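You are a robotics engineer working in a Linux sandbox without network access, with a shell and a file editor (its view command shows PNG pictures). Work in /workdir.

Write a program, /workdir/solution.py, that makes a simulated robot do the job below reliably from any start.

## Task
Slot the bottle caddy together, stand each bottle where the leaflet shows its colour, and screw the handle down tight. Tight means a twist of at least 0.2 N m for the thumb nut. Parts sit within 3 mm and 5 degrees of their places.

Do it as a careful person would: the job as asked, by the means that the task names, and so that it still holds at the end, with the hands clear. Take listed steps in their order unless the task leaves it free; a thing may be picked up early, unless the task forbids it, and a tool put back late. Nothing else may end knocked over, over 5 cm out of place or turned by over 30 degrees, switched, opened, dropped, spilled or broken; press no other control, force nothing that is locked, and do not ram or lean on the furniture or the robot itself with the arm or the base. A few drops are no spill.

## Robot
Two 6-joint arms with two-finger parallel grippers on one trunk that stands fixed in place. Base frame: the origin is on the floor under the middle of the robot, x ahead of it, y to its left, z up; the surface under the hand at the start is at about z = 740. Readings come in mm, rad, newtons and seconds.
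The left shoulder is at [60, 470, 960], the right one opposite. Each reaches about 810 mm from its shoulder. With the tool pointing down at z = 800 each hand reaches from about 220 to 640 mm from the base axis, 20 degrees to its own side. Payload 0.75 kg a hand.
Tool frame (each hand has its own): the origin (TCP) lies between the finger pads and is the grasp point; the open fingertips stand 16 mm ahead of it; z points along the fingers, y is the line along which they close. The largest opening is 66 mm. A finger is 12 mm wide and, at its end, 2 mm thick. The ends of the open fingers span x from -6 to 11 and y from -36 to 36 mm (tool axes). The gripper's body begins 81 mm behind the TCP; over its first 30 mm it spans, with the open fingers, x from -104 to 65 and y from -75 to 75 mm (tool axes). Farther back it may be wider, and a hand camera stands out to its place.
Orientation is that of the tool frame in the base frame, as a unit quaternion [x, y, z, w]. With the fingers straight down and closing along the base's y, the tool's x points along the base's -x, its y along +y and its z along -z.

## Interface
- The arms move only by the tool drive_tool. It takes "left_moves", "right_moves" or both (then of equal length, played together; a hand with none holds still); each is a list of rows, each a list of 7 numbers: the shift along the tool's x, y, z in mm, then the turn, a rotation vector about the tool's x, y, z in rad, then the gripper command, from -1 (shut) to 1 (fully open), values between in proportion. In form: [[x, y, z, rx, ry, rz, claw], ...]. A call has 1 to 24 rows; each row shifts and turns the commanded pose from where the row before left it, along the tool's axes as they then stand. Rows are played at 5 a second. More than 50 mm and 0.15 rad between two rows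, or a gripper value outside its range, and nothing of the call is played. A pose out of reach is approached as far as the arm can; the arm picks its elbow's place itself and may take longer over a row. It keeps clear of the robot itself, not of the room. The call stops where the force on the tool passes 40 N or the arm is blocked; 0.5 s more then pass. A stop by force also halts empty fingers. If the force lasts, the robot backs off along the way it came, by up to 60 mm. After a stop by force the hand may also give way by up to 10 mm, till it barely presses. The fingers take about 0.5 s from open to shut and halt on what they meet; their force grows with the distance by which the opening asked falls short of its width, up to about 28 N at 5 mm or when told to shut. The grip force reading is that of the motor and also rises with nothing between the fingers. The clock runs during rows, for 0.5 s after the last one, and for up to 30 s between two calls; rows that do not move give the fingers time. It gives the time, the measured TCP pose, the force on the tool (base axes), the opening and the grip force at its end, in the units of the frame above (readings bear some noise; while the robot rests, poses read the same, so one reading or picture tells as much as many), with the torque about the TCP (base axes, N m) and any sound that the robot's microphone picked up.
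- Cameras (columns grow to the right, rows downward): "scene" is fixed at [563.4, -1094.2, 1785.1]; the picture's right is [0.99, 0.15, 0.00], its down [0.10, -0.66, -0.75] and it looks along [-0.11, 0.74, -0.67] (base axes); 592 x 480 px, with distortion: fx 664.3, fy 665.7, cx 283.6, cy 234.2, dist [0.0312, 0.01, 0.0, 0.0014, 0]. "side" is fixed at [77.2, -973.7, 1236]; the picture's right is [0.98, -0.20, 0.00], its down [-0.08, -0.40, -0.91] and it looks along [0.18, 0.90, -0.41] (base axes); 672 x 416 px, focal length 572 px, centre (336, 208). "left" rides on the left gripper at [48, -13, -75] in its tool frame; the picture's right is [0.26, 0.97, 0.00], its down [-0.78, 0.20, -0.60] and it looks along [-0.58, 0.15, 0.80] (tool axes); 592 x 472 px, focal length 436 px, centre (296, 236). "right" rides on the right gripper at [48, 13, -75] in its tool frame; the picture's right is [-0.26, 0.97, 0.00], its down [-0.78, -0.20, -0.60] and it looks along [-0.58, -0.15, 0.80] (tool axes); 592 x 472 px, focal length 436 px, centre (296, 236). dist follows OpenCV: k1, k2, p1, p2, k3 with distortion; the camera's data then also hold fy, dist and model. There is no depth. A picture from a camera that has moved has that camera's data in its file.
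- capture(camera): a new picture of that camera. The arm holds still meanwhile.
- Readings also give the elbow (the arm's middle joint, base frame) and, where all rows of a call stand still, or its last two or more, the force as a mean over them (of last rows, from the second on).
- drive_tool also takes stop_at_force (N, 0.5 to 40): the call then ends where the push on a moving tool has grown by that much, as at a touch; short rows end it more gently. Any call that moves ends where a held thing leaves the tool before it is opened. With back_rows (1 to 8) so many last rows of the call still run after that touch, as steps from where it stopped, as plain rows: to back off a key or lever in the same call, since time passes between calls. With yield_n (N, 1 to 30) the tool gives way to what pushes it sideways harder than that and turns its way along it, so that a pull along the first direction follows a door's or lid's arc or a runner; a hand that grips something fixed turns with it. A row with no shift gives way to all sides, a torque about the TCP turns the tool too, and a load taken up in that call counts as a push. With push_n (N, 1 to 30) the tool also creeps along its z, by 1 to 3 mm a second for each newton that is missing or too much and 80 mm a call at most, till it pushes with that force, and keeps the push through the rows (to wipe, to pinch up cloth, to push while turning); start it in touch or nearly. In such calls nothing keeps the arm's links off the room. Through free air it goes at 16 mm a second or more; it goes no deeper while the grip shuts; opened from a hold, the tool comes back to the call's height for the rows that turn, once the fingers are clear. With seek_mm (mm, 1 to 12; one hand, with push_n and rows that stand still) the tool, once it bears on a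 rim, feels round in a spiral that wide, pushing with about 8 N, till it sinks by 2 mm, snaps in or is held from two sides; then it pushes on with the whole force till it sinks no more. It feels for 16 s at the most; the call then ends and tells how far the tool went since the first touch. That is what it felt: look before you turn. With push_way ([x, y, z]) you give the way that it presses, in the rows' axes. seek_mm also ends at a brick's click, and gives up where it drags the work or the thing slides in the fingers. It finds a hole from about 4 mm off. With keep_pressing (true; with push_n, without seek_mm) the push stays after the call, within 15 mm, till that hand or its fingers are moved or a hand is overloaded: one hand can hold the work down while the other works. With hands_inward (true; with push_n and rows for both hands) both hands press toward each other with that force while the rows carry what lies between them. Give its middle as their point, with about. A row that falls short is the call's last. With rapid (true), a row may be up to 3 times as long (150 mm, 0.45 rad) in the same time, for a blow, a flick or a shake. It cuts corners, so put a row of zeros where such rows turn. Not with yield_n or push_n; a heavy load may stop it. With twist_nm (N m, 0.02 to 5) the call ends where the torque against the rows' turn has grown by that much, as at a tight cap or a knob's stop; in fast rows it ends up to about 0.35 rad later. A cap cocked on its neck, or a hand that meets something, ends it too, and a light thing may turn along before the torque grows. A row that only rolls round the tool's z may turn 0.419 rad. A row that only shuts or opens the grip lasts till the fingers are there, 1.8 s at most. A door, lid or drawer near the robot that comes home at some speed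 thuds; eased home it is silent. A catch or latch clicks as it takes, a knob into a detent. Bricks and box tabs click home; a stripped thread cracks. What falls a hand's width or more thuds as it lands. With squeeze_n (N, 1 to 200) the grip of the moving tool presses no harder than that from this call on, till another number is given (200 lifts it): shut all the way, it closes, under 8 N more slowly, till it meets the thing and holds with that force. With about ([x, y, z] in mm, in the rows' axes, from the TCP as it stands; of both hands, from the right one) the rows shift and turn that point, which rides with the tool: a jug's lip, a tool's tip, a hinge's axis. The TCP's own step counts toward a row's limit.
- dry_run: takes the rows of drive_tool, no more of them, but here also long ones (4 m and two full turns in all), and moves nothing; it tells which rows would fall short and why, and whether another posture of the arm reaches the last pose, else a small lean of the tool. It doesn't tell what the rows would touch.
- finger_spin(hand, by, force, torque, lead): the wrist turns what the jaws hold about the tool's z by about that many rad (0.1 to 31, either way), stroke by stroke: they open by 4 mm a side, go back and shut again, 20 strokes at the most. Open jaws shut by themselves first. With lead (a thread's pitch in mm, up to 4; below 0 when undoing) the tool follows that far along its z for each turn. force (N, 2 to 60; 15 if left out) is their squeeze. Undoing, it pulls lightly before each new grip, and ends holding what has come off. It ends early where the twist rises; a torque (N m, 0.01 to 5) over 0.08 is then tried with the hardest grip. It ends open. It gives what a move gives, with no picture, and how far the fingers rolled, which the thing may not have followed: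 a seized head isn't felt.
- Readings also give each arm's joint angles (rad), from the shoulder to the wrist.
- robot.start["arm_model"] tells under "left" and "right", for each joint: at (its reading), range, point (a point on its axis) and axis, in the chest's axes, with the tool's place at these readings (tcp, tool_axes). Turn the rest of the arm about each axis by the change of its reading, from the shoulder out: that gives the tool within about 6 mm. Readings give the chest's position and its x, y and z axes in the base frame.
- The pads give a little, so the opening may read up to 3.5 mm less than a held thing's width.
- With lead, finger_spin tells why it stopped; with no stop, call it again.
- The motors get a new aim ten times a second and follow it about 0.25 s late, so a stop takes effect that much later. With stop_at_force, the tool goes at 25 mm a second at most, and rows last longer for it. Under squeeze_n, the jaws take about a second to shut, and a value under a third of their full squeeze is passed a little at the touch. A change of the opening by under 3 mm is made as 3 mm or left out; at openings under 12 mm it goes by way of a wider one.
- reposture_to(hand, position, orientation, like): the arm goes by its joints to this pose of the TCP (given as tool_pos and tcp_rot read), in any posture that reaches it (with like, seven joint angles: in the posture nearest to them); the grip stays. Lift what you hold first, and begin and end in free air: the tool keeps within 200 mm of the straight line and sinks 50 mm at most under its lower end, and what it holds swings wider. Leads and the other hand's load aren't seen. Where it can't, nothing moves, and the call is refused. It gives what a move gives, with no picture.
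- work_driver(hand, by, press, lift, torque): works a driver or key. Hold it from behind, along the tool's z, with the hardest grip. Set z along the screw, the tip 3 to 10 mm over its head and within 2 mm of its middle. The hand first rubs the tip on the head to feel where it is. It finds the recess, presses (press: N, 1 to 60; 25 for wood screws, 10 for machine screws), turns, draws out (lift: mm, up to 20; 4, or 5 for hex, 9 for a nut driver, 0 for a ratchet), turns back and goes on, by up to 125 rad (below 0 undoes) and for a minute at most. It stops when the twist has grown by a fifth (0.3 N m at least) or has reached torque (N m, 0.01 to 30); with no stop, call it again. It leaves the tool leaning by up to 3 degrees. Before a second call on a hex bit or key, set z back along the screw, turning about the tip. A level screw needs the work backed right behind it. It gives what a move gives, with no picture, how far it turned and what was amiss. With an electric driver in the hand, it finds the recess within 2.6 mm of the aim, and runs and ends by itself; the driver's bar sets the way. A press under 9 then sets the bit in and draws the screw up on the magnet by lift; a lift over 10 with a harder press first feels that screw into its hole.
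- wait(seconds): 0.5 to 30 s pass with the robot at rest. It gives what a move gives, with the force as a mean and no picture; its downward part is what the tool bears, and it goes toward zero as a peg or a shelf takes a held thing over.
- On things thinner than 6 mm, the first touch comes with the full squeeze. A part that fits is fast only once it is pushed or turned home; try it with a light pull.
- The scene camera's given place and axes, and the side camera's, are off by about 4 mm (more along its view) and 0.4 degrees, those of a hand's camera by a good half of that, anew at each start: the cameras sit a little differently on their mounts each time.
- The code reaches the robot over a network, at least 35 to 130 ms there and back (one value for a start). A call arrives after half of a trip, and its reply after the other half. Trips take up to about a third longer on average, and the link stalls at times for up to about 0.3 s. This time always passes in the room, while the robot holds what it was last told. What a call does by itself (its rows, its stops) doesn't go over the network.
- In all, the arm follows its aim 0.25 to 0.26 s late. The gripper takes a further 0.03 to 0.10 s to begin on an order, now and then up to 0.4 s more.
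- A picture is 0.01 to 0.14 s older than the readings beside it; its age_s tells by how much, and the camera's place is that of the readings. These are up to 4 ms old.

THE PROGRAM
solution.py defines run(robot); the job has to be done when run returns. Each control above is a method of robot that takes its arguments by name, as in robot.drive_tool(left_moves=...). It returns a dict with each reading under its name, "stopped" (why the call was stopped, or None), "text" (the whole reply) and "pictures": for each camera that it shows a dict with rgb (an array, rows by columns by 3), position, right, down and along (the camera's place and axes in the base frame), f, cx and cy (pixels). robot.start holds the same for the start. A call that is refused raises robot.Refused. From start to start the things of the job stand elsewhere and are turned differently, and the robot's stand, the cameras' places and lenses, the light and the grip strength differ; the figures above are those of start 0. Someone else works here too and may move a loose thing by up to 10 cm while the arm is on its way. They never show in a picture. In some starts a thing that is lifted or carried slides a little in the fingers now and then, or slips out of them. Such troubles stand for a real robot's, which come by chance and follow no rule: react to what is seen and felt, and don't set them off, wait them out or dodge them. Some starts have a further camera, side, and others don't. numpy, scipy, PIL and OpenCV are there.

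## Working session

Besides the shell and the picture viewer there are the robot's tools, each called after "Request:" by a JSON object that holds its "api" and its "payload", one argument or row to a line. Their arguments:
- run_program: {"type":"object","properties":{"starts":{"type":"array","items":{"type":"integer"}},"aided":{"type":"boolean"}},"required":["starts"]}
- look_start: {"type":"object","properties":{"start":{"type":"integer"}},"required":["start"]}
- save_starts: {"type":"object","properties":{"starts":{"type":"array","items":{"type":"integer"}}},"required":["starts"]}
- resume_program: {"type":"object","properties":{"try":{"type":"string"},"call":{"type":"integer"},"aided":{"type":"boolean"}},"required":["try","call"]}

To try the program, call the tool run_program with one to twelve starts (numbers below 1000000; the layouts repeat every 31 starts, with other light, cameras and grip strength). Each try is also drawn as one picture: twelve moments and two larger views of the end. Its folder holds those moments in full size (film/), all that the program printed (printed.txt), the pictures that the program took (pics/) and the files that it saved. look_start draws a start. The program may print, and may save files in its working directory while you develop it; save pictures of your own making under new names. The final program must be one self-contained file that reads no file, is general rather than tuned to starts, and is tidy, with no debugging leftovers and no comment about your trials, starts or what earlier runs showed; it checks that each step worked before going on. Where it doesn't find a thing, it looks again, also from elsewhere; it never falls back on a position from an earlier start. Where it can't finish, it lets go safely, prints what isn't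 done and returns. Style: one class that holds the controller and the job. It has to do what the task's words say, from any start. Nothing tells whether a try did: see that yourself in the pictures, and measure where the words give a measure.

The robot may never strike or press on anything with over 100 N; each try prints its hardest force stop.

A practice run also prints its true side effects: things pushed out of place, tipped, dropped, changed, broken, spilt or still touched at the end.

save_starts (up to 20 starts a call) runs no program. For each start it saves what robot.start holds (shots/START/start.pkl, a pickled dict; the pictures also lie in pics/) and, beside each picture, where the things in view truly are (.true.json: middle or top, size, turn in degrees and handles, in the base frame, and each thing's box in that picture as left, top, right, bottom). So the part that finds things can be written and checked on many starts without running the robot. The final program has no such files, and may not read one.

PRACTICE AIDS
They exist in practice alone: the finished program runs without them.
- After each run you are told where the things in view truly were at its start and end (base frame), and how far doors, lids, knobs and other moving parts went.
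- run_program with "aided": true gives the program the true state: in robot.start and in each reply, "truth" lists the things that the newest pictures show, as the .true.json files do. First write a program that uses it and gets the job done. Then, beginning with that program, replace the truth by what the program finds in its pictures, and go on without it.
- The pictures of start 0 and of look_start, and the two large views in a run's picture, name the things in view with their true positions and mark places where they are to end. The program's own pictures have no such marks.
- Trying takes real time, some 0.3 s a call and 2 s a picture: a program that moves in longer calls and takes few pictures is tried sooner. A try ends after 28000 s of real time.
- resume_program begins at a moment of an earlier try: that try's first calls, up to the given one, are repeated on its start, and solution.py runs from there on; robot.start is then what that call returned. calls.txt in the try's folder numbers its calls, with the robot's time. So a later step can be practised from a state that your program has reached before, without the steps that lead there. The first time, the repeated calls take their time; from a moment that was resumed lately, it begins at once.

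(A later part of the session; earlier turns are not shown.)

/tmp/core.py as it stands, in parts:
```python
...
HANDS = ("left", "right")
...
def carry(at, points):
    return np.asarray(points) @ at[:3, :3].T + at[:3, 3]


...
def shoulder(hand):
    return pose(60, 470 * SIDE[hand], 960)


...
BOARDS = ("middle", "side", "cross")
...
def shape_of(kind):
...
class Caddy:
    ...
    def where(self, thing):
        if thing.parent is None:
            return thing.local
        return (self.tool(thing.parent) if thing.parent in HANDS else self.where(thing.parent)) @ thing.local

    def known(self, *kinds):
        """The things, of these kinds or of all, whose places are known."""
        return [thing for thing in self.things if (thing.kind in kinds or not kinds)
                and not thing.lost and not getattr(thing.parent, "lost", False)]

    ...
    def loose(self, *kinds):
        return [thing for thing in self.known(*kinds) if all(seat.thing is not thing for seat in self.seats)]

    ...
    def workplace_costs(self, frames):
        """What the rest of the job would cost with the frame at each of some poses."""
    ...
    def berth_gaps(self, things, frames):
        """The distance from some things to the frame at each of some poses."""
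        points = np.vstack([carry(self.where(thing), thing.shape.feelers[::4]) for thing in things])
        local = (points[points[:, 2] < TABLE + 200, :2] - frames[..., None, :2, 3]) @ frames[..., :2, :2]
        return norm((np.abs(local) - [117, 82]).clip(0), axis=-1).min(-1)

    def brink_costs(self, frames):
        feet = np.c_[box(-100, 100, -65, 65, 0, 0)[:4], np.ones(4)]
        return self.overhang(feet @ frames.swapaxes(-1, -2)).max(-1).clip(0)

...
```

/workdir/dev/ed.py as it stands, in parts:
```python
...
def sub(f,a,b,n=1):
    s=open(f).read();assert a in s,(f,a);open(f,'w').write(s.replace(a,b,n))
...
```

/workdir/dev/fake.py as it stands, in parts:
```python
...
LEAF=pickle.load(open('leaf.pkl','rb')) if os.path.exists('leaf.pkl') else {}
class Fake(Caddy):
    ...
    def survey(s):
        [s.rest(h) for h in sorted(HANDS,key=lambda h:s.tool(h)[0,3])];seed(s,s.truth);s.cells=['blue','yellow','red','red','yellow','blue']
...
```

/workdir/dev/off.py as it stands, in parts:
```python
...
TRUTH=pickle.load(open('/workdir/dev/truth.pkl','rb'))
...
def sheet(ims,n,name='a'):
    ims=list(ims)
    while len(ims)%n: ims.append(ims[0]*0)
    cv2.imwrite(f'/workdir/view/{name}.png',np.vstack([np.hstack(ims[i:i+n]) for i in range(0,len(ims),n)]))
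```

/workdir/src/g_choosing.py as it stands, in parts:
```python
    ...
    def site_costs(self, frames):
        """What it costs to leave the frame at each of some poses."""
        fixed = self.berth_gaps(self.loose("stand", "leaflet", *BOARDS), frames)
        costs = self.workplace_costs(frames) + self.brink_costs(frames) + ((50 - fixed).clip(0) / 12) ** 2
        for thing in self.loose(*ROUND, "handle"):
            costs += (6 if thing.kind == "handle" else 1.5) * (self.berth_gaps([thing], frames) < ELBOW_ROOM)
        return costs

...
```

```bash
cd /workdir && cat src/h_job.py
```

```text
    # ------------------------------------------------------------ handling things

    def reparent(self, thing, parent, spread):
        self.anchor(thing, parent, (inv(self.where(parent)) if parent else np.eye(4)) @ self.where(thing), spread)

    def relocate(self, thing, view):
        """Finds a thing that is not where it was thought to be."""
        thing = self.stand if thing.parent is self.stand else thing
        last, views = self.where(thing), [view]
        if self.face(view.hand, [(thing, last)], distances=(420, 500)):
            views.append(self.snap(view.hand))
        if not self.find(thing, views):
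            self.survey()

    def take_hold(self, hand, thing, grip):
        """Shuts the fingers on a thing, with a look at it first. False if it has moved or escaped them."""
        how = HANDLING[thing.kind]
        expected = self.where(thing) @ grip
        self.venture = (hand, expected)
        self.rest(OTHER[hand])
        self.set_claw(hand, how.opening)
        self.travel(hand, expected @ pose(z=-how.back))
        self.loosen(thing, 0.2 * self.play(thing))
        view = self.look(hand)
        if thing not in view.seen:
            self.relocate(thing, view)
            return False
        if norm(step_between(expected, self.where(thing) @ grip) * IN_MM) > 4:
            self.move(hand, self.where(thing) @ grip @ pose(z=13 - how.back))
            self.look(hand)
        if self.move(hand, self.where(thing) @ grip, 10):
            self.set_claw(hand, 0)
            if self.holds(hand, thing):
                return True
        self.snags.append(self.venture)
        self.let_go(hand, thing.kind)
        return False

    def holds(self, hand, thing):
        return HANDLING[thing.kind].width - 4.5 < self.width(hand) < HANDLING[thing.kind].opening - 4

    def let_go(self, hand, kind):
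        """Opens the fingers and lifts them clear."""
        self.arms[hand].held = None
        self.set_claw(hand, HANDLING[kind].opening)
        tool = self.tool(hand)
        self.move(hand, tool @ pose(z=-HANDLING[kind].back) if kind == "frame" else raised(tool, RETREAT), 10)

    def attach(self, hand, thing, grip):
        """Notes that a thing is now held; the pads have centred it, and have squared it unless it is a bottle."""
        free = thing.kind in BOTTLES
        off = step_between(grip, inv(self.where(thing)) @ self.tool(hand)) * [1, 0, 1, free, 1, free]
        self.anchor(thing, hand, inv(grip @ step_pose(off)), upright(thing.kind, 0, 0.6 * grip[0, 1]))
        self.loosen(thing, 0.3 * self.play(thing))
        self.arms[hand].held = thing

    def pick(self, plan):
        hand, arm, thing = plan.hand, self.arms[plan.hand], plan.thing
        if not self.take_hold(hand, thing, plan.grip):
            return False
        path = lifting(arm.root, thing.kind, self.tool(hand, arm.goal))
        thing.home = spot_for(thing.kind, thing.parent, thing.local)
        thing.home.local = pose(*(path[-1] - self.tool(hand, arm.goal))[:2, 3]) @ thing.local
        self.attach(hand, thing, plan.grip)
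        if not self.move(hand, path, 10):
            raise RuntimeError(f"the {hand} arm can't lift the {thing.kind}")
        self.watch(hand, [hand])
        return True

    def check_load(self, hand):
        arm = self.arms[hand]
        if not self.holds(hand, arm.held):
            thing, arm.held = arm.held, None
            self.reparent(thing, None, 0)
            thing.lost = True
            raise RuntimeError(f"the {thing.kind} slipped out of the {hand} hand")

    def misfit(self, thing, at):
        """How far a thing's lower ends lie beside and above those of a pose, at the most."""
        ends = np.outer((-1, 1), (0 if thing.shape.round else thing.shape.high[0], 0, 0))
        misses = [carry(inv(at @ turn) @ self.where(thing), ends) - ends for turn in (np.eye(4), pose(yaw=np.pi))]
        miss = min(misses, key=norm)
        return norm(miss[:, :2], axis=1).max(), miss[:, 2].max()

    def jostle_frame(self, shift):
        self.loosen(self.frame, np.diag(np.square([shift, shift, 0, 0, 0, shift / 100])))

    def watch(self, hand, hands):
        """Looks at a held thing, which may have shifted in the fingers, with some hands."""
        self.check_load(hand)
        self.loosen(self.arms[hand].held, 0.1 * self.play(self.arms[hand].held))
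        self.jostle_frame(0.3)
        for each in hands:
            self.look(each)

    def approach(self, hand, seat):
        """Carries a held thing to above a seat, and gives the turn in which it is to go in."""
        thing = self.arms[hand].held
        for _, turn in self.ways(hand, thing, inv(thing.local), seat, 60, self.tool(hand), 8)[:5]:
            self.venture = (hand, self.where(seat) @ turn @ inv(thing.local))
            if self.try_travel(hand, raised(self.venture[1], seat.entry)):
                return turn
        raise RuntimeError(f"the {hand} arm can't bring the {thing.kind} to its place")

    def lower(self, hand, seat, turn, stops, hands):
        """Takes a held thing down from stop to stop, and back up by one where it catches.

        Each stop is come to from above, also to aim anew, as the joints' friction is then always the same.
        """
        thing, index, aims, at = self.arms[hand].held, 0, 0, turn
        for _ in range(30):
            height, allowed = stops[index]
            path = [raised(self.where(seat) @ at, height or -3) @ inv(thing.local)]
            if height and (self.tool(hand) - path[0])[2, 3] < 5:
                path.insert(0, raised(path[0], 10))
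            if not self.move(hand, path, 7, np.zeros(3)):
                raise RuntimeError(f"the {hand} arm was stopped")
            self.watch(hand, hands)
            beside, above = self.misfit(thing, raised(self.where(seat) @ at, height))
            if index and above > (5.5 if height else allowed):
                index, aims = index - 1, 0
                at = pose(*self.rng.normal(0, 0.3 * stops[index][1], 2)) @ turn
            elif height == 0:
                return
            else:
                self.trim(hand)
                index, aims = (index, aims + 1) if beside > allowed and aims < 4 else (index + 1, 0)
        raise RuntimeError(f"the {thing.kind} does not go into its place")

    def leave(self, hand, seat, turn, hands):
        """Lets go of a thing that rests in a seat, and tells whether it is seen there."""
        thing, at = self.arms[hand].held, self.where(seat) @ turn
        at[:2, 3] = self.where(thing)[:2, 3]
        self.anchor(thing, None, at, 0)
        self.reparent(thing, seat.parent, 0)
        self.loosen(thing, 0.5 * self.play(thing))
        self.let_go(hand, thing.kind)
        return any([thing in self.look(each).seen for each in hands])

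    def deliver(self, hand, seat):
        """Carries a held thing to a seat and leaves it there; where it has to fit, the other hand watches."""
        thing, hands = self.arms[hand].held, [hand]
        turn = self.approach(hand, seat)
        if seat.parent:
            at, root = self.where(seat) @ turn, self.arms[hand].root
            beside = arm_parts(hand, root, inverse(root, at @ inv(thing.local)), self.width(hand))
            sights = [(thing, raised(at, seat.stops[0][0])), (thing, at), (seat.parent, self.where(seat.parent))]
            if self.face(OTHER[hand], sights, beside=beside):
                hands.insert(0, OTHER[hand])
            self.watch(hand, hands)
        self.lower(hand, seat, turn, seat.stops, hands)
        if thing.kind == "nut" and seat.parent:
            self.arms[hand].held = None
            self.anchor(thing, self.frame, seat.local, upright("nut", 0.3, 0))
            return self.screw(hand, thing)
        grip = inv(thing.local)
        seen = self.leave(hand, seat, turn, hands)
        for _ in range(4 if thing.kind in BOTTLES and seat.parent else 0):
            if not seen or self.misfit(thing, self.where(seat))[0] < 2:
                break
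            seen = self.centre(hand, thing, seat, turn, grip, hands)
        return seen

    def centre(self, hand, thing, seat, turn, grip, hands):
        """Moves a bottle to the middle of its cell, lifting it only just."""
        grip = min((grips(thing.kind).turns[:, None] @ grips(thing.kind).tools).reshape(-1, 4, 4), key=lambda tool: stride(tool, grip))
        self.move(hand, self.where(thing) @ grip, 10)
        self.set_claw(hand, 0)
        self.attach(hand, thing, grip)
        self.lower(hand, seat, turn, seat.stops[-2:], [])
        return self.leave(hand, seat, turn, hands)

    def regrip(self, hand, nut):
        """Opens the fingers, turns them back, and shuts them on a nut on its stud with the wrist's axis on its axis."""
        self.set_claw(hand, 38)
        self.roll(hand, -STROKE)
        self.jostle_frame(1)
        self.look(hand)
        at, grip = self.where(nut), grips("nut").tools[0]
        self.move(hand, at @ pose(yaw=heading(inv(at) @ self.tool(hand)) - heading(grip)) @ grip, 10)
        self.set_claw(hand, 0)
        if not self.holds(hand, nut):
            raise RuntimeError("the nut is not on its stud")

    def twist(self, hand):
        """Turns a gripped nut on in small steps, and tells whether it came to bear the twist of a tight one."""
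        for _ in range(24):
            self.roll(hand, self.arms[hand].goal[5] + 0.05, 0.03)
            if abs(self.reading[f"{hand}_moment"][2]) > TIGHT:
                return True
        return False

    def screw(self, hand, nut):
        """Runs a nut that is gripped on its stud down stroke by stroke, and twists it tight."""
        down = WALL_TOP + HANDLE_HEIGHT
        self.rest(OTHER[hand])
        for _ in range(14):
            start = self.joints(hand)[5]
            snug = not self.roll(hand, STROKE, twist_nm=0.1)
            if snug:
                self.synchronise(hand)
            nut.local = raised(nut.local, max((start - self.joints(hand)[5]) * PITCH / (2 * np.pi), down - nut.local[2, 3]))
            self.loosen(nut, np.diag([0, 0, 0.5, 0, 0, 0]))
            self.regrip(hand, nut)
            if snug and self.twist(hand):
                self.let_go(hand, "nut")
                return nut in self.look(hand).seen and nut.local[2, 3] < down + 2
        raise RuntimeError("the nut does not get tight")

    def park(self, thing, seats, keep_out=()):
        """Moves a thing to a free place on the table; a bottle that bars the way to it goes first."""
        for _ in range(4):
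            plan, spot = self.choose_spot(thing, seats, keep_out)
            if plan is None:
                near = {norm(self.where(other)[:2, 3] - self.where(thing)[:2, 3]): other
                        for other in self.loose(*BOTTLES) if other is not thing}
                if thing.kind in BOTTLES or min(near, default=np.inf) > 150:
                    break
                around = (thing.shape, self.where(thing), 70)
                self.park(near[min(near)], self.open_seats(near[min(near)].kind), [*keep_out, around])
            elif self.pick(plan):
                self.deliver(plan.hand, spot)
                return
        raise RuntimeError(f"can't move the {thing.kind} aside")

    def open_seats(self, kind):
        return [seat for seat in self.seats if seat.kind == kind and seat.thing is None]

    def in_the_way(self, frames):
        """The zone that the frame needs on its way through some poses and at the last, and the things in it."""
        zone = [(shape_of("berth"), at, 25) for at in frames[:-1]] + [(shape_of("berth"), frames[-1], ELBOW_ROOM + 10)]
        gaps = [(thing, self.berth_gaps([thing], frames)) for thing in self.loose(*BOTTLES) + self.loose("handle", "nut")]
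        return zone, [thing for thing, gap in gaps if gap.min() < min(gap[0] - 3, 25) or gap[-1] < ELBOW_ROOM]

    def drag(self, hand, grip, path):
        """Pulls the frame along by one wall, then looks where it has got to."""
        if not self.take_hold(hand, self.frame, grip):
            return
        arm, tools = self.arms[hand], self.where(self.frame) @ inv(path[0]) @ path @ grip
        self.follow(hand, [inverse(arm.root, tool) for tool in tools], 4 * unit((tools[-1] - tools[0])[:3, 3]))
        arm.goal, arm.way = self.joints(hand), np.zeros(6)
        self.follow(hand, [self.true_joints(hand)], np.zeros(3))
        at = self.tool(hand) @ inv(grip)
        self.anchor(self.frame, None, pose(*at[:2, 3], TABLE, heading(at)), upright("frame", 8, 0.08))
        self.let_go(hand, "frame")
        self.look(hand)
        if self.face(hand, [(self.frame, self.where(self.frame))], distances=(340, 420)):
            view = self.look(hand)
            if self.frame not in view.seen:
                self.relocate(self.frame, view)

    def make_workplace(self):
        """Brings the frame to where the arms reach all of its seats, and clears the table round it."""
        for _ in range(6):
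            for drags in self.drag_plans()[:25]:
                zone, things = self.in_the_way(np.vstack([path[::2] for _, path in drags]))
                hold = self.choose_drag(*drags[0], things)
                if hold:
                    for thing in things:
                        self.park(thing, self.open_seats(thing.kind), zone)
                    self.drag(*hold, drags[0][1])
                    break
            else:
                break
        zone, things = self.in_the_way(self.where(self.frame)[None])
        for thing in things:
            if thing.kind in BOTTLES:
                self.park(thing, self.open_seats(thing.kind), zone)

    def fill(self, seat):
        """One attempt to get a part into a seat, by way of the table where that is much easier."""
        things = self.loose(seat.kind)
        plan = self.choose(things, seat)
        if seat.kind not in BOARDS:
            thing = plan.thing if plan else min(things, key=lambda thing: norm((self.where(thing) - self.where(seat))[:2, 3]))
            least = self.ease(seat.kind, self.where(seat), seat).min()
            if plan is None or (plan.cost > least + 11 and not thing.home):
                self.park(thing, [seat], [(shape_of("berth"), self.where(self.frame), 45)])
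                return
        if plan is None:
            raise RuntimeError(f"no hand can take a {seat.kind} board to its place")
        if self.pick(plan) and self.deliver(plan.hand, seat):
            beside, above = self.misfit(plan.thing, self.where(seat))
            if beside < 2.5 and above < 2:
                seat.thing = plan.thing

    def work(self):
        self.survey()
        self.seats = self.make_seats()
        self.make_workplace()
        for kind in HANDLING:
            for _ in range(10):
                seats = self.open_seats(kind)
                if seats:
                    self.fill(max(seats, key=lambda seat: self.where(seat)[0, 3]))
            if self.open_seats(kind):
                raise RuntimeError(f"the {kind} is not in its place")
        for hand in HANDS:
            self.rest(hand)


def run(robot):
    Caddy(robot).work()
```

```bash
cd /workdir/dev && ls -la --time-style=full-iso | head -60 && cat fake.py all.sh t17.py py ed.py mk.py
```

```text
total 4468
drwxr-xr-x  3 agent agent    4096 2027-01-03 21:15:03.339428191 +0000 .
drwxr-xr-x  9 agent agent    4096 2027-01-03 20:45:17.219362909 +0000 ..
-rw-r--r--  1 agent agent     175 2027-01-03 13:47:26.890690752 +0000 all.sh
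-rw-r--r--  1 agent agent    1560 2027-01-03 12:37:31.011945737 +0000 an1.py
-rw-r--r--  1 agent agent     568 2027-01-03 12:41:46.346154297 +0000 an2.py
-rw-r--r--  1 agent agent    1023 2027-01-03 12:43:10.750029577 +0000 an3.py
-rw-r--r--  1 agent agent     571 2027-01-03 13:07:59.222590888 +0000 an4.py
-rw-r--r--  1 agent agent     944 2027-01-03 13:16:46.766613139 +0000 an5.py
-rw-r--r--  1 agent agent     586 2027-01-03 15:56:41.859017844 +0000 an6.py
-rw-r--r--  1 agent agent    1988 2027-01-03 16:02:18.883032059 +0000 an7.py
-rw-r--r--  1 agent agent    3580 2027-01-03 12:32:42.022941477 +0000 base0.py
-rw-r--r--  1 agent agent   40742 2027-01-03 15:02:06.107290415 +0000 body.pkl
-rw-r--r--  1 agent agent     281 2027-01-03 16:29:54.599101894 +0000 brief.sh
-rw-r--r--  1 agent agent 2384275 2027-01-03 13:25:37.486105143 +0000 col.pkl
-rw-r--r--  1 agent agent    1859 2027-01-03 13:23:49.118342243 +0000 col.py
-rw-r--r--  1 agent agent    1098 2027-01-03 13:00:41.539182809 +0000 cover.py
-rw-r--r--  1 agent agent    1078 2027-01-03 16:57:26.195717144 +0000 crop.py
-rw-r--r--  1 agent agent    6076 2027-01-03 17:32:44.599248933 +0000 dbg.py
-rw-r--r--  1 agent agent    4983 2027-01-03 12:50:36.506546908 +0000 dims.py
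-rw-r--r--  1 agent agent    3065 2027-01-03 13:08:37.559462905 +0000 e_motion.old
-rw-r--r--  1 agent agent     334 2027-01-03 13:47:26.851887694 +0000 ed.py
-rw-r--r--  1 agent agent     355 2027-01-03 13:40:40.458673609 +0000 f2.py
-rw-r--r--  1 agent agent     795 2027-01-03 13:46:07.354687397 +0000 f3.py
-rw-r--r--  1 agent agent    2899 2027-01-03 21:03:48.536580496 +0000 fake.py
-rw-r--r--  1 agent agent    4774 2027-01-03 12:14:55.778968340 +0000 fit1.pkl
-rw-r--r--  1 agent agent    3263 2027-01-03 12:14:46.927198279 +0000 fit1.py
-rw-r--r--  1 agent agent    4460 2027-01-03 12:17:58.274715561 +0000 fit2.pkl
-rw-r--r--  1 agent agent    6099 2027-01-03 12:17:32.350463219 +0000 fit2.py
-rw-r--r--  1 agent agent    2944 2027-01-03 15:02:05.618879657 +0000 fitb.py
-rw-r--r--  1 agent agent    2865 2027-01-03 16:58:15.515173636 +0000 fitn.py
-rw-r--r--  1 agent agent    6217 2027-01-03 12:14:46.926838178 +0000 geo0.py
drwxr-xr-x 14 agent agent    4096 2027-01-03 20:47:15.055367216 +0000 keep
-rw-r--r--  1 agent agent    1419 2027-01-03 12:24:49.502481658 +0000 lay.py
-rw-r--r--  1 agent agent    3626 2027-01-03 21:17:29.465705175 +0000 leaf.pkl
-rw-r--r--  1 agent agent     181 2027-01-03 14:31:09.010801349 +0000 lg.sh
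-rw-r--r--  1 agent agent     881 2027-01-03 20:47:15.067873641 +0000 lk.py
-rw-r--r--  1 agent agent  248337 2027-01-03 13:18:11.326616705 +0000 m0.pkl
-rw-r--r--  1 agent agent  277139 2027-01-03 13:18:30.430617511 +0000 m1.pkl
-rw-r--r--  1 agent agent  217456 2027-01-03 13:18:46.506618189 +0000 m2.pkl
-rw-r--r--  1 agent agent  247529 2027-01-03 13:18:11.370616707 +0000 m4.pkl
-rw-r--r--  1 agent agent  280258 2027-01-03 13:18:29.766617483 +0000 m5.pkl
-rw-r--r--  1 agent agent  240178 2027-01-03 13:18:47.874676756 +0000 m6.pkl
-rw-r--r--  1 agent agent     761 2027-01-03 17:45:17.919292680 +0000 m_n.py
-rw-r--r--  1 agent agent     846 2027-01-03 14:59:22.382872772 +0000 m_p.py
-rw-r--r--  1 agent agent     867 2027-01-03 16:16:56.079302821 +0000 m_q.py
-rw-r--r--  1 agent agent  177959 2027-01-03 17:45:18.087292687 +0000 m_res.py
-rw-r--r--  1 agent agent      28 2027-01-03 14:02:06.535411422 +0000 m_survey.py
-rw-r--r--  1 agent agent     373 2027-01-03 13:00:41.536092427 +0000 mk.py
-rw-r--r--  1 agent agent    2234 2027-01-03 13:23:49.110630952 +0000 off.py
-rw-r--r--  1 agent agent    1452 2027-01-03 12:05:47.805057599 +0000 p1.py
-rw-r--r--  1 agent agent    1028 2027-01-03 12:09:19.746442442 +0000 p2.py
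-rw-r--r--  1 agent agent     420 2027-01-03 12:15:25.014457848 +0000 p3.py
-rw-r--r--  1 agent agent    1695 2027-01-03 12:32:42.022229696 +0000 p4.py
-rw-r--r--  1 agent agent    1290 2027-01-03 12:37:51.566685929 +0000 p5.py
-rw-r--r--  1 agent agent    1981 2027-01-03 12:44:27.515287804 +0000 p6.py
-rw-r--r--  1 agent agent    2281 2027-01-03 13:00:59.343800294 +0000 p7.py
-rw-r--r--  1 agent agent    1569 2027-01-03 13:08:37.562592505 +0000 p8.py
-rw-r--r--  1 agent agent     838 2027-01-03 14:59:22.382294310 +0000 p_body.py
-rw-r--r--  1 agent agent     522 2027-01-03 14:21:13.224462337 +0000 p_lift.py
"""kinematic rehearsal of the planner on true layouts"""
from off import *
import traceback
LEAF=pickle.load(open('leaf.pkl','rb')) if os.path.exists('leaf.pkl') else {}
class Fake(Caddy):
    def __init__(s,start,things,leaf=None):
        s.q=None;s.log=[];s.n=collections.Counter();s.trail=[]
        Caddy.__init__(s,Replay(start));s.q={h:s.arms[h].goal for h in HANDS};s.w={h:66. for h in HANDS};s.truth=things;s.leaf=leaf
    def joints(s,h): return Caddy.joints(s,h) if s.q is None else s.q[h]
    def width(s,h): return s.w[h]
    def synchronise(s,h): s.arms[h].synced=True
    def follow(s,h,path,push=None,**o):
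        s.q[h]=s.arms[h].goal=path[-1];s.n['rows']+=len(path);s.n['calls']+=1
        if min(map(slack,path))<-.03: s.log.append(f'!slack{min(map(slack,path)):.2f}')
        return True
    def set_claw(s,h,w): s.w[h]=w or s.wanted
    def take_hold(s,h,t,g): s.wanted=HANDLING[t.kind].width;return Caddy.take_hold(s,h,t,g)
    def look(s,h): s.n['pics']+=1;return SimpleNamespace(hand=h,seen=s.known())
    def survey(s):
        [s.rest(h) for h in sorted(HANDS,key=lambda h:s.tool(h)[0,3])];seed(s,s.truth);s.cells=['blue','yellow','red','red','yellow','blue']
        H=s.where(s.known('handle')[0]);s.anchor(s.leaflet,None,s.leaf[0] if s.leaf is not None else pose(max(720,H[0,3]+90),350,740),0)
        s.table=s.leaf[1] if s.leaf is not None else s.guess_table();s.start={t.slot:s.where(t) for t in s.things}
    def guess_table(s):
        feet=np.vstack([carry(s.where(t),t.shape.corners[t.shape.corners[:,2]<12]) for t in s.known()])[:,:2]
        n=min((np.array([np.cos(a),np.sin(a)]) for a in np.arange(168,193)*DEG),key=lambda n:(feet@n).max()-feet.mean(0)@n)
        return np.array([[*n,-(feet@n).max()-25],[0,1,-620],[0,-1,-max(560,-feet[:,1].min())],[1,0,-850]])
    def screw(s,h,nut): s.let_go(h,'nut');return True
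    def pick(s,p): s.log.append(f"{p.thing.kind[:3]}{p.hand[0].upper()}{np.degrees(np.arccos(-p.grip[2,2])):.0f}:{p.cost:.0f}");return Caddy.pick(s,p)
    def park(s,t,*a): s.log.append('P');return Caddy.park(s,t,*a)
    def face(s,*a,**k):
        if not V: return False
        ok=Caddy.face(s,*a,**k)
        if not ok: s.log.append('(blind)')
        return ok
    def drag(s,h,g,path):
        Caddy.drag(s,h,g,path);F=s.where(s.frame);s.log.append(f'D{h[0].upper()}({F[0,3]:.0f},{F[1,3]:.0f},{heading(F)/DEG%180:.0f})')
def one(st,things=None):
    c=Fake(st%31,things or TRUTH[st],LEAF.get(st%31));t0=time.time();res='ok'
    try: c.work()
    except RuntimeError as e: res='FAIL '+str(e)+' @'+'/'.join(f.name for f in traceback.extract_tb(e.__traceback__)[2:] )
    F=c.start[c.frame.slot];print(st,f'{time.time()-t0:.0f}s ({F[0,3]:.0f},{F[1,3]:.0f},{heading(F)/DEG%180:.0f})',' '.join(c.log),dict(c.n) if V else '',res,flush=True);return c
V=0
if __name__=='__main__':
    V=len(sys.argv)>2
    for st in eval(sys.argv[1]): one(st)
cd /workdir/dev;(python fake.py "${1:-range(31)}[::2]" > /tmp/a.txt 2>&1 & python fake.py "${1:-range(31)}[1::2]" >/tmp/b.txt 2>&1; wait; cat /tmp/a.txt /tmp/b.txt | sort -n)
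from fake import *
NAMES=['fore','wrist','f-','f+','body','load']
def why(c,hand,q,width,but=()):
    arm=c.arms[hand];P=arm_parts(hand,arm.root,q,width)[1:];out=[]
    for n,p in zip(NAMES,P):
        for t in c.known():
            if t not in but and t.parent not in HANDS: out.append((round(clearance([p],[(t.shape,c.where(t),0)],40)),n,t.kind))
        out.append((round(clearance([p],[(shape_of('room'),np.eye(4),12)],40)),n,'room'))
        out.append((round(clearance([p],[(s,a,18) for s,a in c.parts(OTHER[hand])],40)),n,'other'))
    return sorted(out)[:2]
def seat_why(c,seat,n=5):
    kind=seat.kind;o=[]
    for h in HANDS:
        e=efforts(c.arms[h].root,kind,c.where(seat),seat.entry,True)[0]+seat.costs
        o+=[(b,h,*i) for i,b in np.ndenumerate(e)]
    for b,h,g,t in sorted(o)[:n]:
        tool=c.where(seat)@grips(kind).turns[t]@grips(kind).tools[g];print(' ',kind,c.where(seat)[:2,3],round(b,1),h,g,t,end=' ')
        for r in (0,seat.entry): q=inverse(c.arms[h].root,raised(tool,r));print(q,round(awkwardness(q),1),why(c,h,q,HANDLING[kind].opening)[0],end=' ')
        print()
if __name__=='__main__':
    old=Caddy.route
    def route(s,h,goal):
        r=old(s,h,goal)
        if r is None: print('  no route',h,s.arms[h].goal,why(s,h,s.arms[h].goal,s.w[h]),'->',goal,why(s,h,goal,s.w[h]),forward(s.arms[h].root,s.arms[h].goal)[:3,3],forward(s.arms[h].root,goal)[:3,3])
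        return r
    Fake.route=route
    for st in eval(sys.argv[1]):
        c=one(st)
        k=[k for k in HANDLING if c.open_seats(k)]
        if k and len(sys.argv)>2: seat_why(c,max(c.open_seats(k[0]),key=lambda s:c.where(s)[0,3]))
#!/bin/bash
cd /workdir/dev; PYTHONPATH=/workdir/dev:$PYTHONPATH python "$@"
import os
os.chdir('/workdir')
A,B,C,D,E,F,G,H=sorted('src/'+f for f in os.listdir('src') if f.endswith('.py'))
def sub(f,a,b,n=1):
    s=open(f).read();assert a in s,(f,a);open(f,'w').write(s.replace(a,b,n))
def between(f,a,b,new):
    s=open(f).read();i=s.index(a);j=s.index(b,i) if b else len(s);open(f,'w').write(s[:i]+new+s[j:])
"""mk.py [extra.py ...]: builds solution.py from src plus dev extras"""
import os,sys
src=''.join(open('/workdir/src/'+f).read() for f in sorted(os.listdir('/workdir/src')) if f.endswith('.py'))
for f in sys.argv[1:]: src+='\n\n'+open('/workdir/dev/'+f).read()
compile(src,'solution','exec');open('/workdir/solution.py','w').write(src);print(len(src.splitlines()),'lines')
```

```bash
cd /workdir/dev && cat dbg.py res.py lg.sh brief.sh t16.py off.py; cat m_full.py 2>/dev/null; ls m_*.py
```

```text
import pickle, io, time, zlib, base64, traceback
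np.set_printoptions(precision=1, suppress=True, linewidth=200, legacy='1.25')
KINDS = ("frame", "stand", "leaflet", *BOARDS, *BOTTLES, "handle", "nut")
class Pk(pickle.Pickler):
    def persistent_id(s, o):
        if isinstance(o, SimpleNamespace) and hasattr(o, 'planes'): return [k for k in KINDS if shape_of(k) is o][0]
class Un(pickle.Unpickler):
    def persistent_load(s, k): return shape_of(k)
def freeze(c):
    b = io.BytesIO(); d = {k: v for k, v in vars(c).items() if k in ('rng', 'covariance', 'arms', 'things', 'frame', 'stand', 'leaflet', 'cells', 'table', 'seats', 'snags', 'venture')}
    d['reading'] = {k: v for k, v in c.reading.items() if k not in ('pictures', 'arm_model', 'truth')}
    Pk(b).dump(d); return zlib.compress(b.getvalue())
def thaw(c, b): vars(c).update(Un(io.BytesIO(zlib.decompress(b))).load())
class Spy:
    def __init__(s, robot):
        s.robot, s.start, s.Refused, s.n, s.out, s.pic, s.truth = robot, robot.start, robot.Refused, 0, open('log.txt', 'w'), None, None
    def say(s, *a): print(f'[{s.n}]', *a, file=s.out, flush=True)
    def __getattr__(s, name):
        def call(**k):
            r = getattr(s.robot, name)(**k); s.n += 1
            if name == 'capture': s.pic = r['pictures'][k['camera']]; s.truth = r.get('truth')
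            else:
                h = k.get('hand') or ('left' if 'left_moves' in k else 'right')
                extra = [l for l in r['text'].split('\n') if not l.startswith(('left_', 'right_', 't:', 'chest', 'left joints', 'right joints', 'stops so', 'stopped in'))]
                s.say('   ', name[:6], h[0], len(k.get(h + '_moves', [])), {a: b for a, b in k.items() if a not in ('left_moves', 'right_moves', 'hand', 'position', 'orientation', 'like')} or '',
                      f"t{r['t']:.0f}", np.array(r[h + '_tool_pos']), 'F', np.array(r[h + '_contact_force']), 'Mz', r[h + '_moment'][2], 'w', r[h + '_width'], 'STOP ' + str(r['stopped']) if r['stopped'] else '', ' | '.join(extra)[:400])
            return r
        return call
class Debug(Caddy):
    def __init__(s, robot):
        robot = Spy(robot)
        if RESUME: now = robot.start; robot.start = pickle.loads(base64.b64decode(RESUME[0])); robot.n = RESUME[2]
        Caddy.__init__(s, robot)
        if RESUME: thaw(s, base64.b64decode(RESUME[1])); s.reading = {**s.reading, **now}
        s.say = s.robot.say; s.looks = open('looks.pkl', 'wb'); s.count = 0; s.notes = []
        pickle.dump({k: v for k, v in robot.start.items() if k != 'pictures'} | {'pictures': {h: {**p, 'rgb': p['rgb'][:, :, :0]} for h, p in robot.start['pictures'].items() if h in HANDS}}, s.looks)
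    def drive(s, hand, aims, *p, **k):
        q0 = s.joints(hand); ok = Caddy.drive(s, hand, aims, *p, **k); a = s.arms[hand]
        with open('moves.pkl', 'ab') as f: pickle.dump(dict(call=s.robot.n, hand=hand, q0=q0, q=s.joints(hand), cmd=np.array([inverse(shoulder(hand), x) for x in aims]), goal=a.goal, way=a.way, lag=a.lag, held=a.held and a.held.kind, ok=ok, F=s.reading[hand + '_contact_force'], push=s.pushing), f)
        return ok
    pushing = 'claw'
    def follow(s, hand, path, push=None, **k):
        s.pushing = push; r = Caddy.follow(s, hand, path, push, **k); s.pushing = 'claw'; return r
    def snap(s, hand):
        state = freeze(s); v = Caddy.snap(s, hand); p = s.robot.pic
        pickle.dump(dict(hand=hand, call=s.robot.n, state=state, truth=s.robot.truth, pic={**p, 'rgb': cv2.imencode('.png', p['rgb'])[1]}), s.looks); s.looks.flush()
        v.number = s.count; s.count += 1; return v
    def look(s, hand):
        before = {t.slot: s.where(t) for t in s.known()}; s.notes = []; v = Caddy.look(s, hand); held = [a.held for a in s.arms.values() if a.held]
        s.say(f'  look#{v.number} {hand[0]}', ' '.join(s.notes), '| moved', [f"{t.kind[:3]}{step_between(before[t.slot], s.where(t)) * IN_MM}" for t in s.known() if t.slot in before and (t in held or norm(step_between(before[t.slot], s.where(t)) * IN_MM) > 2.5)]); return v
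    def compare(s, v, t, *a, **k):
        r = Caddy.compare(s, v, t, *a, **k)
        if r and (s.last is None or r.fit > s.last.fit): s.last = r
        return r
    last = None
    def study(s, v, t):
        s.last = None; ok = Caddy.study(s, v, t)
        if s.last and (s.last.count > 40 or ok): s.notes.append(f"{'' if ok else '!'}{t.kind[:3]}{100 * s.last.fit:.0f}/{100 * s.last.colour:.0f}")
        return ok
    def misfit(s, t, at):
        r = Caddy.misfit(s, t, at); s.say('  misfit', t.kind, f'h{at[2, 3] - 740:.0f}', np.array(r), f'tilt {tilt(s.where(t)) / DEG:.1f}'); return r
def traced(name):
    def method(s, *a, **k):
        def show(x):
            if hasattr(x, 'grip'): return f"{x.thing.kind}{x.thing.slot} {x.hand} lean{np.degrees(np.arcsin(np.clip(norm(x.grip[:2, 2]), 0, 1))):.0f} cost{x.cost:.0f} at{s.where(x.thing)[:2, 3]}"
            if hasattr(x, 'kind'): return f"{x.kind}{s.where(x)[:3, 3] if x.local is not None else ''}"
            return x if isinstance(x, str) else ''
        s.say(name.upper(), *map(show, a))
        if name in ('fill', 'park', 'drag', 'screw', 'deliver', 'make_workplace', 'centre'): open(f'state_{s.robot.n}_{name}.bin', 'wb').write(freeze(s))
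        try: r = getattr(Caddy, name)(s, *a, **k)
        except RuntimeError as e: s.say(name, 'RAISED', e); raise
        if r is not None: s.say(name, '->', r)
        return r
    if hasattr(Caddy, name): setattr(Debug, name, method)
for name in ('survey', 'fill', 'park', 'pick', 'deliver', 'drag', 'relocate', 'find', 'screw', 'make_workplace', 'centre', 'recover'): traced(name)
def run(robot):
    c = Debug(robot); t0 = time.process_time()
    try: MAIN(c)
    except Exception as e: t = '/'.join(f'{f.name}:{f.lineno}' for f in traceback.extract_tb(e.__traceback__)[2:] if f.name != 'method') + ' ' + repr(e); print(t); c.say(t)
    finally:
        open('state_end.bin', 'wb').write(freeze(c)); print('calls', c.robot.n, 'looks', c.count, 'cpu', round(time.process_time() - t0))
MAIN = lambda c: c.work()
RESUME = None
"""res.py run (lookindex|statefile) main.py|code : builds solution.py that resumes from a frozen state"""
import sys,glob,pickle,base64,zlib,subprocess,os
d=glob.glob(f'/workdir/runs/{sys.argv[1]}*')[0];f=open(d+'/looks.pkl','rb');start=pickle.load(f)
if sys.argv[2].isdigit():
    for i in range(int(sys.argv[2])+1): l=pickle.load(f)
    state,call=l['state'],l['call']-1
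else:
    n=glob.glob(d+f'/state_{sys.argv[2]}*')[0];state=open(n,'rb').read();call=int(os.path.basename(n).split('_')[1])
code=open(sys.argv[3]).read() if sys.argv[3].endswith('.py') else 'def GO(c):\n    '+sys.argv[3].replace('\\n','\n    ')
start.pop('truth',None)
open('/workdir/dev/m_res.py','w').write(f"RESUME=({base64.b64encode(pickle.dumps(start))!r},{base64.b64encode(state)!r},{call})\n{code}\nMAIN=GO\n")
subprocess.run(['python','/workdir/dev/mk.py','dbg.py','m_res.py']);print('resume',os.path.basename(d),'call',call)
# lg.sh run [from-call [lines]]
awk -v f=${2:-0} '{n=substr($1,2)+0} n>=f' /workdir/runs/$1*/log.txt | sed 's/ \+/ /g; s/drive_ //; s/\[ /[/g' | cut -c1-${W:-230} | head -${3:-200}
W=150 bash /workdir/dev/lg.sh $1 ${2:-0} 9000 | grep -v "look#" | grep -v "\] [lr] .* w [0-9.]* $" | grep -v -- "-> True" | awk '/misfit/{printf "%s ", $0; next} {print ""; print}' | sed 's/\[[0-9]*\] misfit [a-z]* //g; s/ tilt /t/g' | grep -v '^$' | cut -c1-700 | head -${3:-300}
from fake import *
c=Fake(4,TRUTH[4]);c.survey();c.seats=c.make_seats()
for t in c.things:
    if t.kind!='frame': t.lost=True
def best(seat,hands):
    kind=seat.kind;th=[t for t in c.things if t.kind==kind][0];there=c.ease(kind,c.where(seat),seat)[0];lim=30;b=None
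    for (side,i),bound in sorted(np.ndenumerate(there),key=lambda o:o[1]):
        if bound<lim and HANDS[side] in hands:
            for cost,turn in c.ways(HANDS[side],th,grips(kind).tools[i],seat,lim-grips(kind).costs[i])[:1]:
                lim=cost+grips(kind).costs[i];b=(HANDS[side],c.where(seat)@turn@grips(kind).tools[i])
    return lim,there[[HANDS.index(h) for h in hands]].min(),b
if __name__=='__main__':
  for x,y,a in [(301,2,107),(295,7,132),(255,-33,88),(280,0,90),(310,0,90),(340,0,90),(370,0,90),(400,0,90),(340,50,90),(340,-50,90),(340,-80,90),(385,-60,90),(385,-60,70),(385,-60,110),(340,0,60),(340,0,120),(400,-30,0),(400,-60,45)]:
    c.frame.local=pose(x,y,740,a*DEG);print((x,y,a),end=' ')
    for s in c.seats:
        r=best(s,['left'] if s.kind in BOARDS+('handle',) else HANDS);print(f'{s.kind[:3]}{r[0]:.0f}/{r[1]:.0f}',end=' ')
    print()
"""offline helpers: replay logged pictures through the filter"""
import os
os.environ['OMP_NUM_THREADS']='1'
import pickle,sys,time,glob,collections
src=''.join(open('/workdir/src/'+f).read() for f in sorted(os.listdir('/workdir/src')) if f.endswith('.py'))
open('/tmp/core.py','w').write(src)
exec(compile(src,'/tmp/core.py','exec'),globals())
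cv2.setNumThreads(1)
np.set_printoptions(precision=2,suppress=True,linewidth=180,legacy='1.25')
TRUTH=pickle.load(open('/workdir/dev/truth.pkl','rb'))
class Replay:
    Refused=KeyError
    def __init__(s,start): s.start=pickle.load(open(f'/workdir/shots/{start}/start.pkl','rb'))
    def capture(s,camera): return {'pictures':{camera:s.pic}}
def load(c,l):
    c.reading=l['r'];c.robot.pic=l['pic'];v=c.snap(l['cam']);v.rgb=l['pic']['rgb'];return v
def kind_of(n):
    for k in('frame','stand','middle','side','cross','cider','bitter','ginger','handle','nut'):
        if k in n: return k
def seed(c,things,sd=1.):
    things=[t for t in things if t['centre'][1]>-600]
    m=[t for t in things if 'middle' in t['name']][0];x=[t for t in things if 'cross' in t['name']][0]
    S=pose(*m['centre'][:2],740,m['yaw']*DEG)
    if (inv(S)@np.r_[x['centre'],1])[1]<0: S=S@pose(yaw=np.pi)
    c.anchor(c.stand,None,S,upright('stand',sd,.01))
    for t in things:
        k=kind_of(t['name'])
        if k and k not in BOARDS+('stand',):
            th=[x for x in c.things if x.kind==k and x.lost][0]
            c.anchor(th,None,pose(*t['centre'][:2],740,t['yaw']*DEG*(k not in ROUND)),upright(k,sd,.01))
def draw(v,results,sc=1,mask=False):
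    im=cv2.resize(v.rgb[:,:,::-1].copy(),None,fx=sc,fy=sc,interpolation=cv2.INTER_CUBIC)
    if mask:
        m=cv2.resize(v.mask.astype(np.uint8),None,fx=sc,fy=sc,interpolation=0);im[cv2.morphologyEx(m,cv2.MORPH_GRADIENT,np.ones((2,2)))>0]=(255,0,255)
    for r in results:
        for u,w in zip(r.pixels,r.weight): cv2.circle(im,tuple(((u+.5)*sc).astype(int)),1 if sc>=2 else 0,(0,int(255*w),int(255*(1-w))),-1)
    return cv2.rotate(im,cv2.ROTATE_180)
def sheet(ims,n,name='a'):
    ims=list(ims)
    while len(ims)%n: ims.append(ims[0]*0)
    cv2.imwrite(f'/workdir/view/{name}.png',np.vstack([np.hstack(ims[i:i+n]) for i in range(0,len(ims),n)]))
m_n.py
m_p.py
m_q.py
m_res.py
m_survey.py
```

```bash
cd /workdir/dev && cat > /tmp/e.py <<'EOF'
from ed import *
sub(G,'''        fixed = self.berth_gaps(self.loose("stand", "leaflet", *BOARDS), frames)
        costs = self.workplace_costs(frames) + self.brink_costs(frames) + ((50 - fixed).clip(0) / 12) ** 2
''','''        costs = self.workplace_costs(frames) + self.brink_costs(frames) + ((325 - frames[:, 0, 3]).clip(0) / 8) ** 2
        for things, gap in ((self.loose("stand", *BOARDS), 25), ([self.leaflet], 50)):
            costs += (4 - 4 * self.berth_gaps(things, frames) / gap).clip(0) ** 2
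''')
EOF
./py /tmp/e.py; time bash all.sh
```

```text
0 25s (486,37,161) P bitL25:2 P cidR0:0 P nutL30:13 P nutL0:2 DL(360,51,169) DR(321,-9,138) midL20:6 sidL10:5 sidL10:3 croL30:15 croL23:9 cidR25:2 cidR15:1 bitL33:3 bitR15:2 ginR15:3 ginR33:7 hanL0:6 P nutL15:3 nutR0:7 nutL0:3  ok
1 26s (442,146,90) P bitL45:15 P ginL45:8 P nutL15:1 DL(403,88,76) DL(348,3,99) midL20:7 sidL10:6 sidL10:1 croL30:12 croL15:8 cidR33:3 cidR15:1 bitR15:2 bitL15:2 ginL15:3 ginR0:3 hanL10:2 P nutL30:5 nutR0:5 nutL0:2  ok
2 24s (479,170,121) P bitL33:5 P cidL15:1 DL(409,70,84) DR(331,51,56) midL0:6 sidL10:6 sidL10:1 croL15:13 croL15:9 cidL15:1 cidR33:5 bitL15:1 bitR15:2 P ginL45:27 ginL15:3 ginR15:3 hanL10:4 P nutR15:3 nutL0:5 P nutL15:3 nutL0:8  ok
3 15s (485,244,103) !slack-0.06 P ginL0:0 P cidL15:1 DL(433,258,122) midL0:6 sidL10:5 sidL0:4 croL30:12 croL30:7 cidL15:1 P cidR15:1  FAIL the right arm can't bring the cider to its place @fill/park/park/deliver/approach
4 18s (441,127,79) P ginR15:1 P ginL25:2 P nutL15:1 DL(396,66,68) DL(326,14,95) midL0:6 sidL10:5  FAIL no hand can take a side board to its place @fill
5 38s (489,-119,76) P nutR15:2 P nutR15:1 DR(494,-95,76) DL(452,-69,95) DR(378,-79,65) DL(374,-61,70) DL(356,-34,80) midL20:9 sidL30:14 sidL10:1 croL15:13 croL30:11 cidR25:1 cidR33:4 bitR0:1 bitR25:2 ginR33:6 ginR0:3 P hanL43:10 hanL20:4 P nutR30:5 nutL0:6 nutR0:3  ok
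6 22s (510,-20,44) P nutR0:2 P nutR0:5 DL(381,-108,69) DL(354,-3,89) midL20:7 sidL20:8 sidL10:1 croL15:12 croL23:9 cidR25:3 cidR25:2 bitR15:1 bitR33:4 ginR33:10 ginR0:3 hanL10:3 P nutR30:5 nutL0:4 nutR0:3  ok
7 26s (458,-24,94) P cidR0:0 P nutL15:1 DL(431,-4,104) DR(359,-5,74) DL(313,-9,94) midL20:6 sidL10:6 sidL0:2 croL15:13 croL15:8 cidR25:1 cidR15:1 bitR15:1 bitR25:2 ginR33:6 ginR0:2 hanL10:2 P nutL30:5 nutR0:4 nutL0:4  ok
8 7s (390,40,90) P cidL0:0 midL0:7 sidL10:10  FAIL the left arm finds no clear way @fill/pick/pick/take_hold/take_hold/travel
9 34s (508,-108,4) P nutR15:3 DR(463,-66,167) DR(426,-127,137) DR(460,-95,117) DR(451,-107,111) DR(403,-71,94) DR(378,-55,82) midL30:15  FAIL no hand can take a side board to its place @fill
10 32s (544,-16,14) P ginL0:0 P nutR15:1 P nutR0:3 DR(425,2,0) P ginR0:0 DR(429,-102,41) DL(398,19,77) DL(374,-16,85) midL20:8 sidL30:12 sidL10:1 croL23:12 croL30:9 cidR25:3 cidR25:2 bitR15:2 bitR33:3 ginL25:3 ginR0:3 P hanL43:20 hanL20:12 P nutR30:5 nutL0:6 nutR0:3  ok
11 30s (549,-20,11) P ginL0:0 P cidR15:1 P ginR0:0 P nutL15:1 DR(402,-109,26) DL(416,21,60) DL(341,6,90) midL20:6 sidL10:7 sidL10:1 croL15:12 croL15:8 cidR25:2 cidR33:4 bitR15:1 bitR33:4 ginL15:3 ginR0:3 hanL10:4 nutL0:9 P nutR45:12 nutR0:3  ok
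12 27s (580,-68,169) P ginR15:1 P cidR0:0 DR(402,-57,175) DR(391,-68,169) DR(347,-73,162) midL30:18 sidL10:6 sidR40:17 croL30:14 croL30:8 cidR15:1 cidR0:0 bitR25:3 bitR0:1 ginR15:3 ginR15:3 hanL30:6 nutR0:6 nutR0:7  ok
13 29s (471,-13,80) P ginR0:0 P nutR30:4 DL(459,-6,86) DL(434,-22,97) DR(387,-24,77) DL(341,-26,97) midL20:7 sidL20:8 sidL10:1 croL30:17  FAIL the left arm finds no clear way @fill/pick/pick/take_hold/take_hold/travel
14 24s (459,141,4) P ginL33:6 P nutR0:1 P nutL15:2 DL(459,34,44) DL(362,62,86) midL0:6 sidL10:5 sidL10:1 croL15:13 croL23:9 cidR33:7 cidR33:6 bitR25:4 P bitR45:24 bitL33:12 ginL15:3 ginR33:12 hanL10:3 nutL0:3 nutR0:3  ok
15 36s (601,55,106) P ginR15:1 P nutR15:3 P nutL15:4 DL(571,63,117) DR(470,71,75) DL(413,-15,98) DR(388,3,86) midL20:8 sidL30:11 sidL10:1 croL23:12 croL30:9 cidR33:3 P cidR45:9 cidR25:3 bitR15:2 bitR33:6 P ginR15:1 P ginR15:1 P ginR15:1 P ginR15:1 P ginR15:1 P ginR15:1 P ginR15:1 P ginR15:1 P ginR15:1 P ginR15:1  FAIL the ginger is not in its place @
16 25s (468,-35,76) P ginR0:0 P ginR0:0 P nutR15:1 P nutR30:5 DL(397,-34,107) DR(325,-32,76) midL20:8 sidL30:11 sidL10:1 croL15:12 croL23:9 cidR25:1 cidR15:1 bitR0:0 bitR25:2 ginR25:6 ginR0:2 hanL20:7 P nutR15:5 nutL0:5 nutR0:2  ok
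17 34s (514,61,108) P cidL15:1 P ginL0:0 P cidR15:1 P nutL0:0 P nutL15:1 DL(499,73,113) P cidL45:8 P bitL45:14 DR(405,15,73) DR(355,67,42) midL0:6 sidL0:9 sidL0:7 croL15:12 croL15:9 cidL15:1 cidL0:0 bitL0:1 bitR15:3 ginL15:4 ginR25:4 hanL10:2 nutL0:3 nutL0:4  ok
18 27s (522,-112,42) P ginR0:0 P nutR15:2 DR(503,-128,42) DR(441,-125,26) P nutL15:6 DR(423,-159,35) P cidR0:0  FAIL no hand can take a middle board to its place @fill
19 25s (443,38,88) P cidR0:0 P ginR0:0 P nutL15:1 DR(430,29,83) DL(387,1,102) DR(341,2,82) DL(319,-31,90) midL20:7 sidL20:8 sidL10:1 croL15:15 croL15:8 cidR15:1  FAIL the left arm finds no clear way @fill/pick/pick/take_hold/take_hold/rest/travel
20 26s (431,-19,155) P ginR0:0 DR(395,-121,115) DR(346,-111,95) DR(324,-38,85) midL20:7 sidL30:9 sidL10:1 croL15:12 croL15:10 cidR15:1 cidR15:1 bitR0:1 bitR33:5 ginR25:5 ginR0:2 hanL20:3 nutL0:3 P nutL30:4 nutR0:5  ok
21 23s (501,1,16) P ginR25:1 P nutR0:1 DR(422,-81,33) DL(348,-12,75) DL(321,-15,87) midL20:6 sidL20:7 sidL10:1 croL15:12 croL23:9 cidR25:1 cidR15:1 bitR0:1 bitR25:2 ginR33:6 ginR0:2 hanL0:4 nutL0:7 nutR0:2  ok
22 30s (471,131,112) P ginR25:2 DR(455,64,98) DL(412,47,118) DR(386,39,106) DR(377,25,101) midL20:6 sidL10:6 sidL0:2 croL23:13 croL23:8 cidR33:3 cidR25:3 bitR25:4 P bitR45:12 bitR33:5 P ginR45:7 P ginR25:1 P ginR25:1 P ginR25:1 P ginR25:1 P ginR25:1 P ginR25:1 P ginR25:1 P ginR25:1 P ginR25:1  FAIL the ginger is not in its place @
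23 36s (597,-43,12) P cidR15:1 P ginR0:0 P nutL0:1 DR(469,-52,7) DR(446,-49,4) DR(437,-75,173) DR(487,-122,158) DR(509,-82,138) DR(410,-107,96) P bitR0:0  FAIL no hand can take a middle board to its place @fill
24 11s (529,130,4) P ginL33:9  FAIL the left arm can't bring the ginger to its place @make_workplace/park/park/deliver/approach
25 24s (549,-40,175) P bitR0:0 P ginR33:3 P cidR0:0 P nutL0:0 DR(444,17,161) DR(404,-79,120) DR(326,-20,95) midL20:7 sidL20:8  FAIL the left arm finds no clear way @fill/pick/pick/take_hold/take_hold/travel
26 31s (488,69,164) P cidR0:0 P bitR25:2 P ginR15:1 P nutL30:3 P nutL30:7 DL(451,-32,24) DL(423,36,55) DL(339,-26,77) midL20:8 sidL30:12 sidL10:1 croL15:13 croL23:10 cidR25:1 cidR15:2 bitR0:1 bitR25:2 ginR33:6 ginR0:3 P hanL33:16 hanL30:9 nutL0:3 P nutL15:4 nutR0:5  ok
27 15s (540,119,165) P nutL15:1 DL(412,131,171) DL(403,157,3) midL0:6 sidL10:5 sidL10:1 croL30:12 croL30:7 P  FAIL can't move the cider aside @fill/park/park
28 32s (535,34,171) P cidL25:2 P ginL45:9 P nutL15:7 P nutL30:17 DL(429,94,159) DR(391,-4,118) DR(341,8,98) midL20:6 sidL10:6 sidL10:1 croL15:13 croL23:9 cidL25:2 cidR25:2 bitR15:3 bitR33:4 ginL15:3 ginR0:3 P hanL33:10 hanL30:5 P nutL15:6 nutR0:6 nutL0:3  ok
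29 22s (435,27,96) P ginR0:0 DL(410,15,108) DR(344,-27,79) DL(319,-12,90) midL20:6 sidL10:7 sidL10:1 croL15:13 croL15:8 cidR25:2 cidR15:1 bitR0:1 P bitR45:14  FAIL the right arm can't bring the bitter to its place @fill/park/park/deliver/approach
30 26s (503,-15,20) P ginR0:0 P nutR0:0 P nutR30:5 DR(451,-69,31) DL(341,-55,71) DL(323,-28,82) midL20:7 sidL30:9 sidL10:1 croL15:12 croL23:9 cidR25:2 cidR15:1 bitR0:1 bitR25:2 ginR25:6 ginR0:2 hanL10:3 P nutR15:4 nutL0:5 nutR0:2  ok
real	6m53.957s
user	12m34.647s
sys	0m39.259s
```

```bash
cd /workdir/dev && cat > top.py <<'EOF'
from fake import *
COL={'frame':(120,170,220),'stand':(40,70,120),'leaflet':(255,255,255),'middle':(120,200,240),'side':(90,160,90),'cross':(30,50,90),'cider':(0,220,255),'bitter':(0,0,220),'ginger':(220,90,0),'handle':(120,200,240),'nut':(0,160,200)}
def top(c,title='',sc=.42,paths=()):
    im=np.full((int(800*sc),int(1300*sc),3),110,np.uint8);px=lambda p:np.c_[(650-p[:,1])*sc,(850-p[:,0])*sc].astype(np.int32)
    for h in HANDS:
        for r in (500,600): cv2.circle(im,tuple(map(int,px(shoulder(h)[None,:3,3])[0])),int(r*sc),(140,140,140),1)
    n=c.table[0];p=-n[2]*n[:2];d=np.array([-n[1],n[0]]);cv2.polylines(im,[px(np.array([p-900*d,p+900*d]))],0,(0,0,0),1)
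    for x in range(200,800,100):
        for y in range(-600,700,100): cv2.circle(im,tuple(map(int,px(np.array([[x,y]]))[0])),2 if y==0 else 1,(0,0,0),-1)
    for t in c.known():
        cv2.fillConvexPoly(im,cv2.convexHull(px(carry(c.where(t),t.shape.corners))),COL[t.kind])
    for at in paths: cv2.polylines(im,[cv2.convexHull(px(carry(at,shape_of('berth').corners)))],1,(255,0,255),1)
    cv2.putText(im,title,(5,18),0,.6,(255,255,255),2);return im
if __name__=='__main__':
    ims=[]
    for st in eval(sys.argv[1]):
        c=Fake(st,TRUTH[st],LEAF.get(st));c.survey();ims.append(top(c,str(st)))
    sheet(ims,3)
EOF
./py top.py "[3,4,5,9,12,15,18,22,23,24,27,29]"
```

```text
(no output)
```

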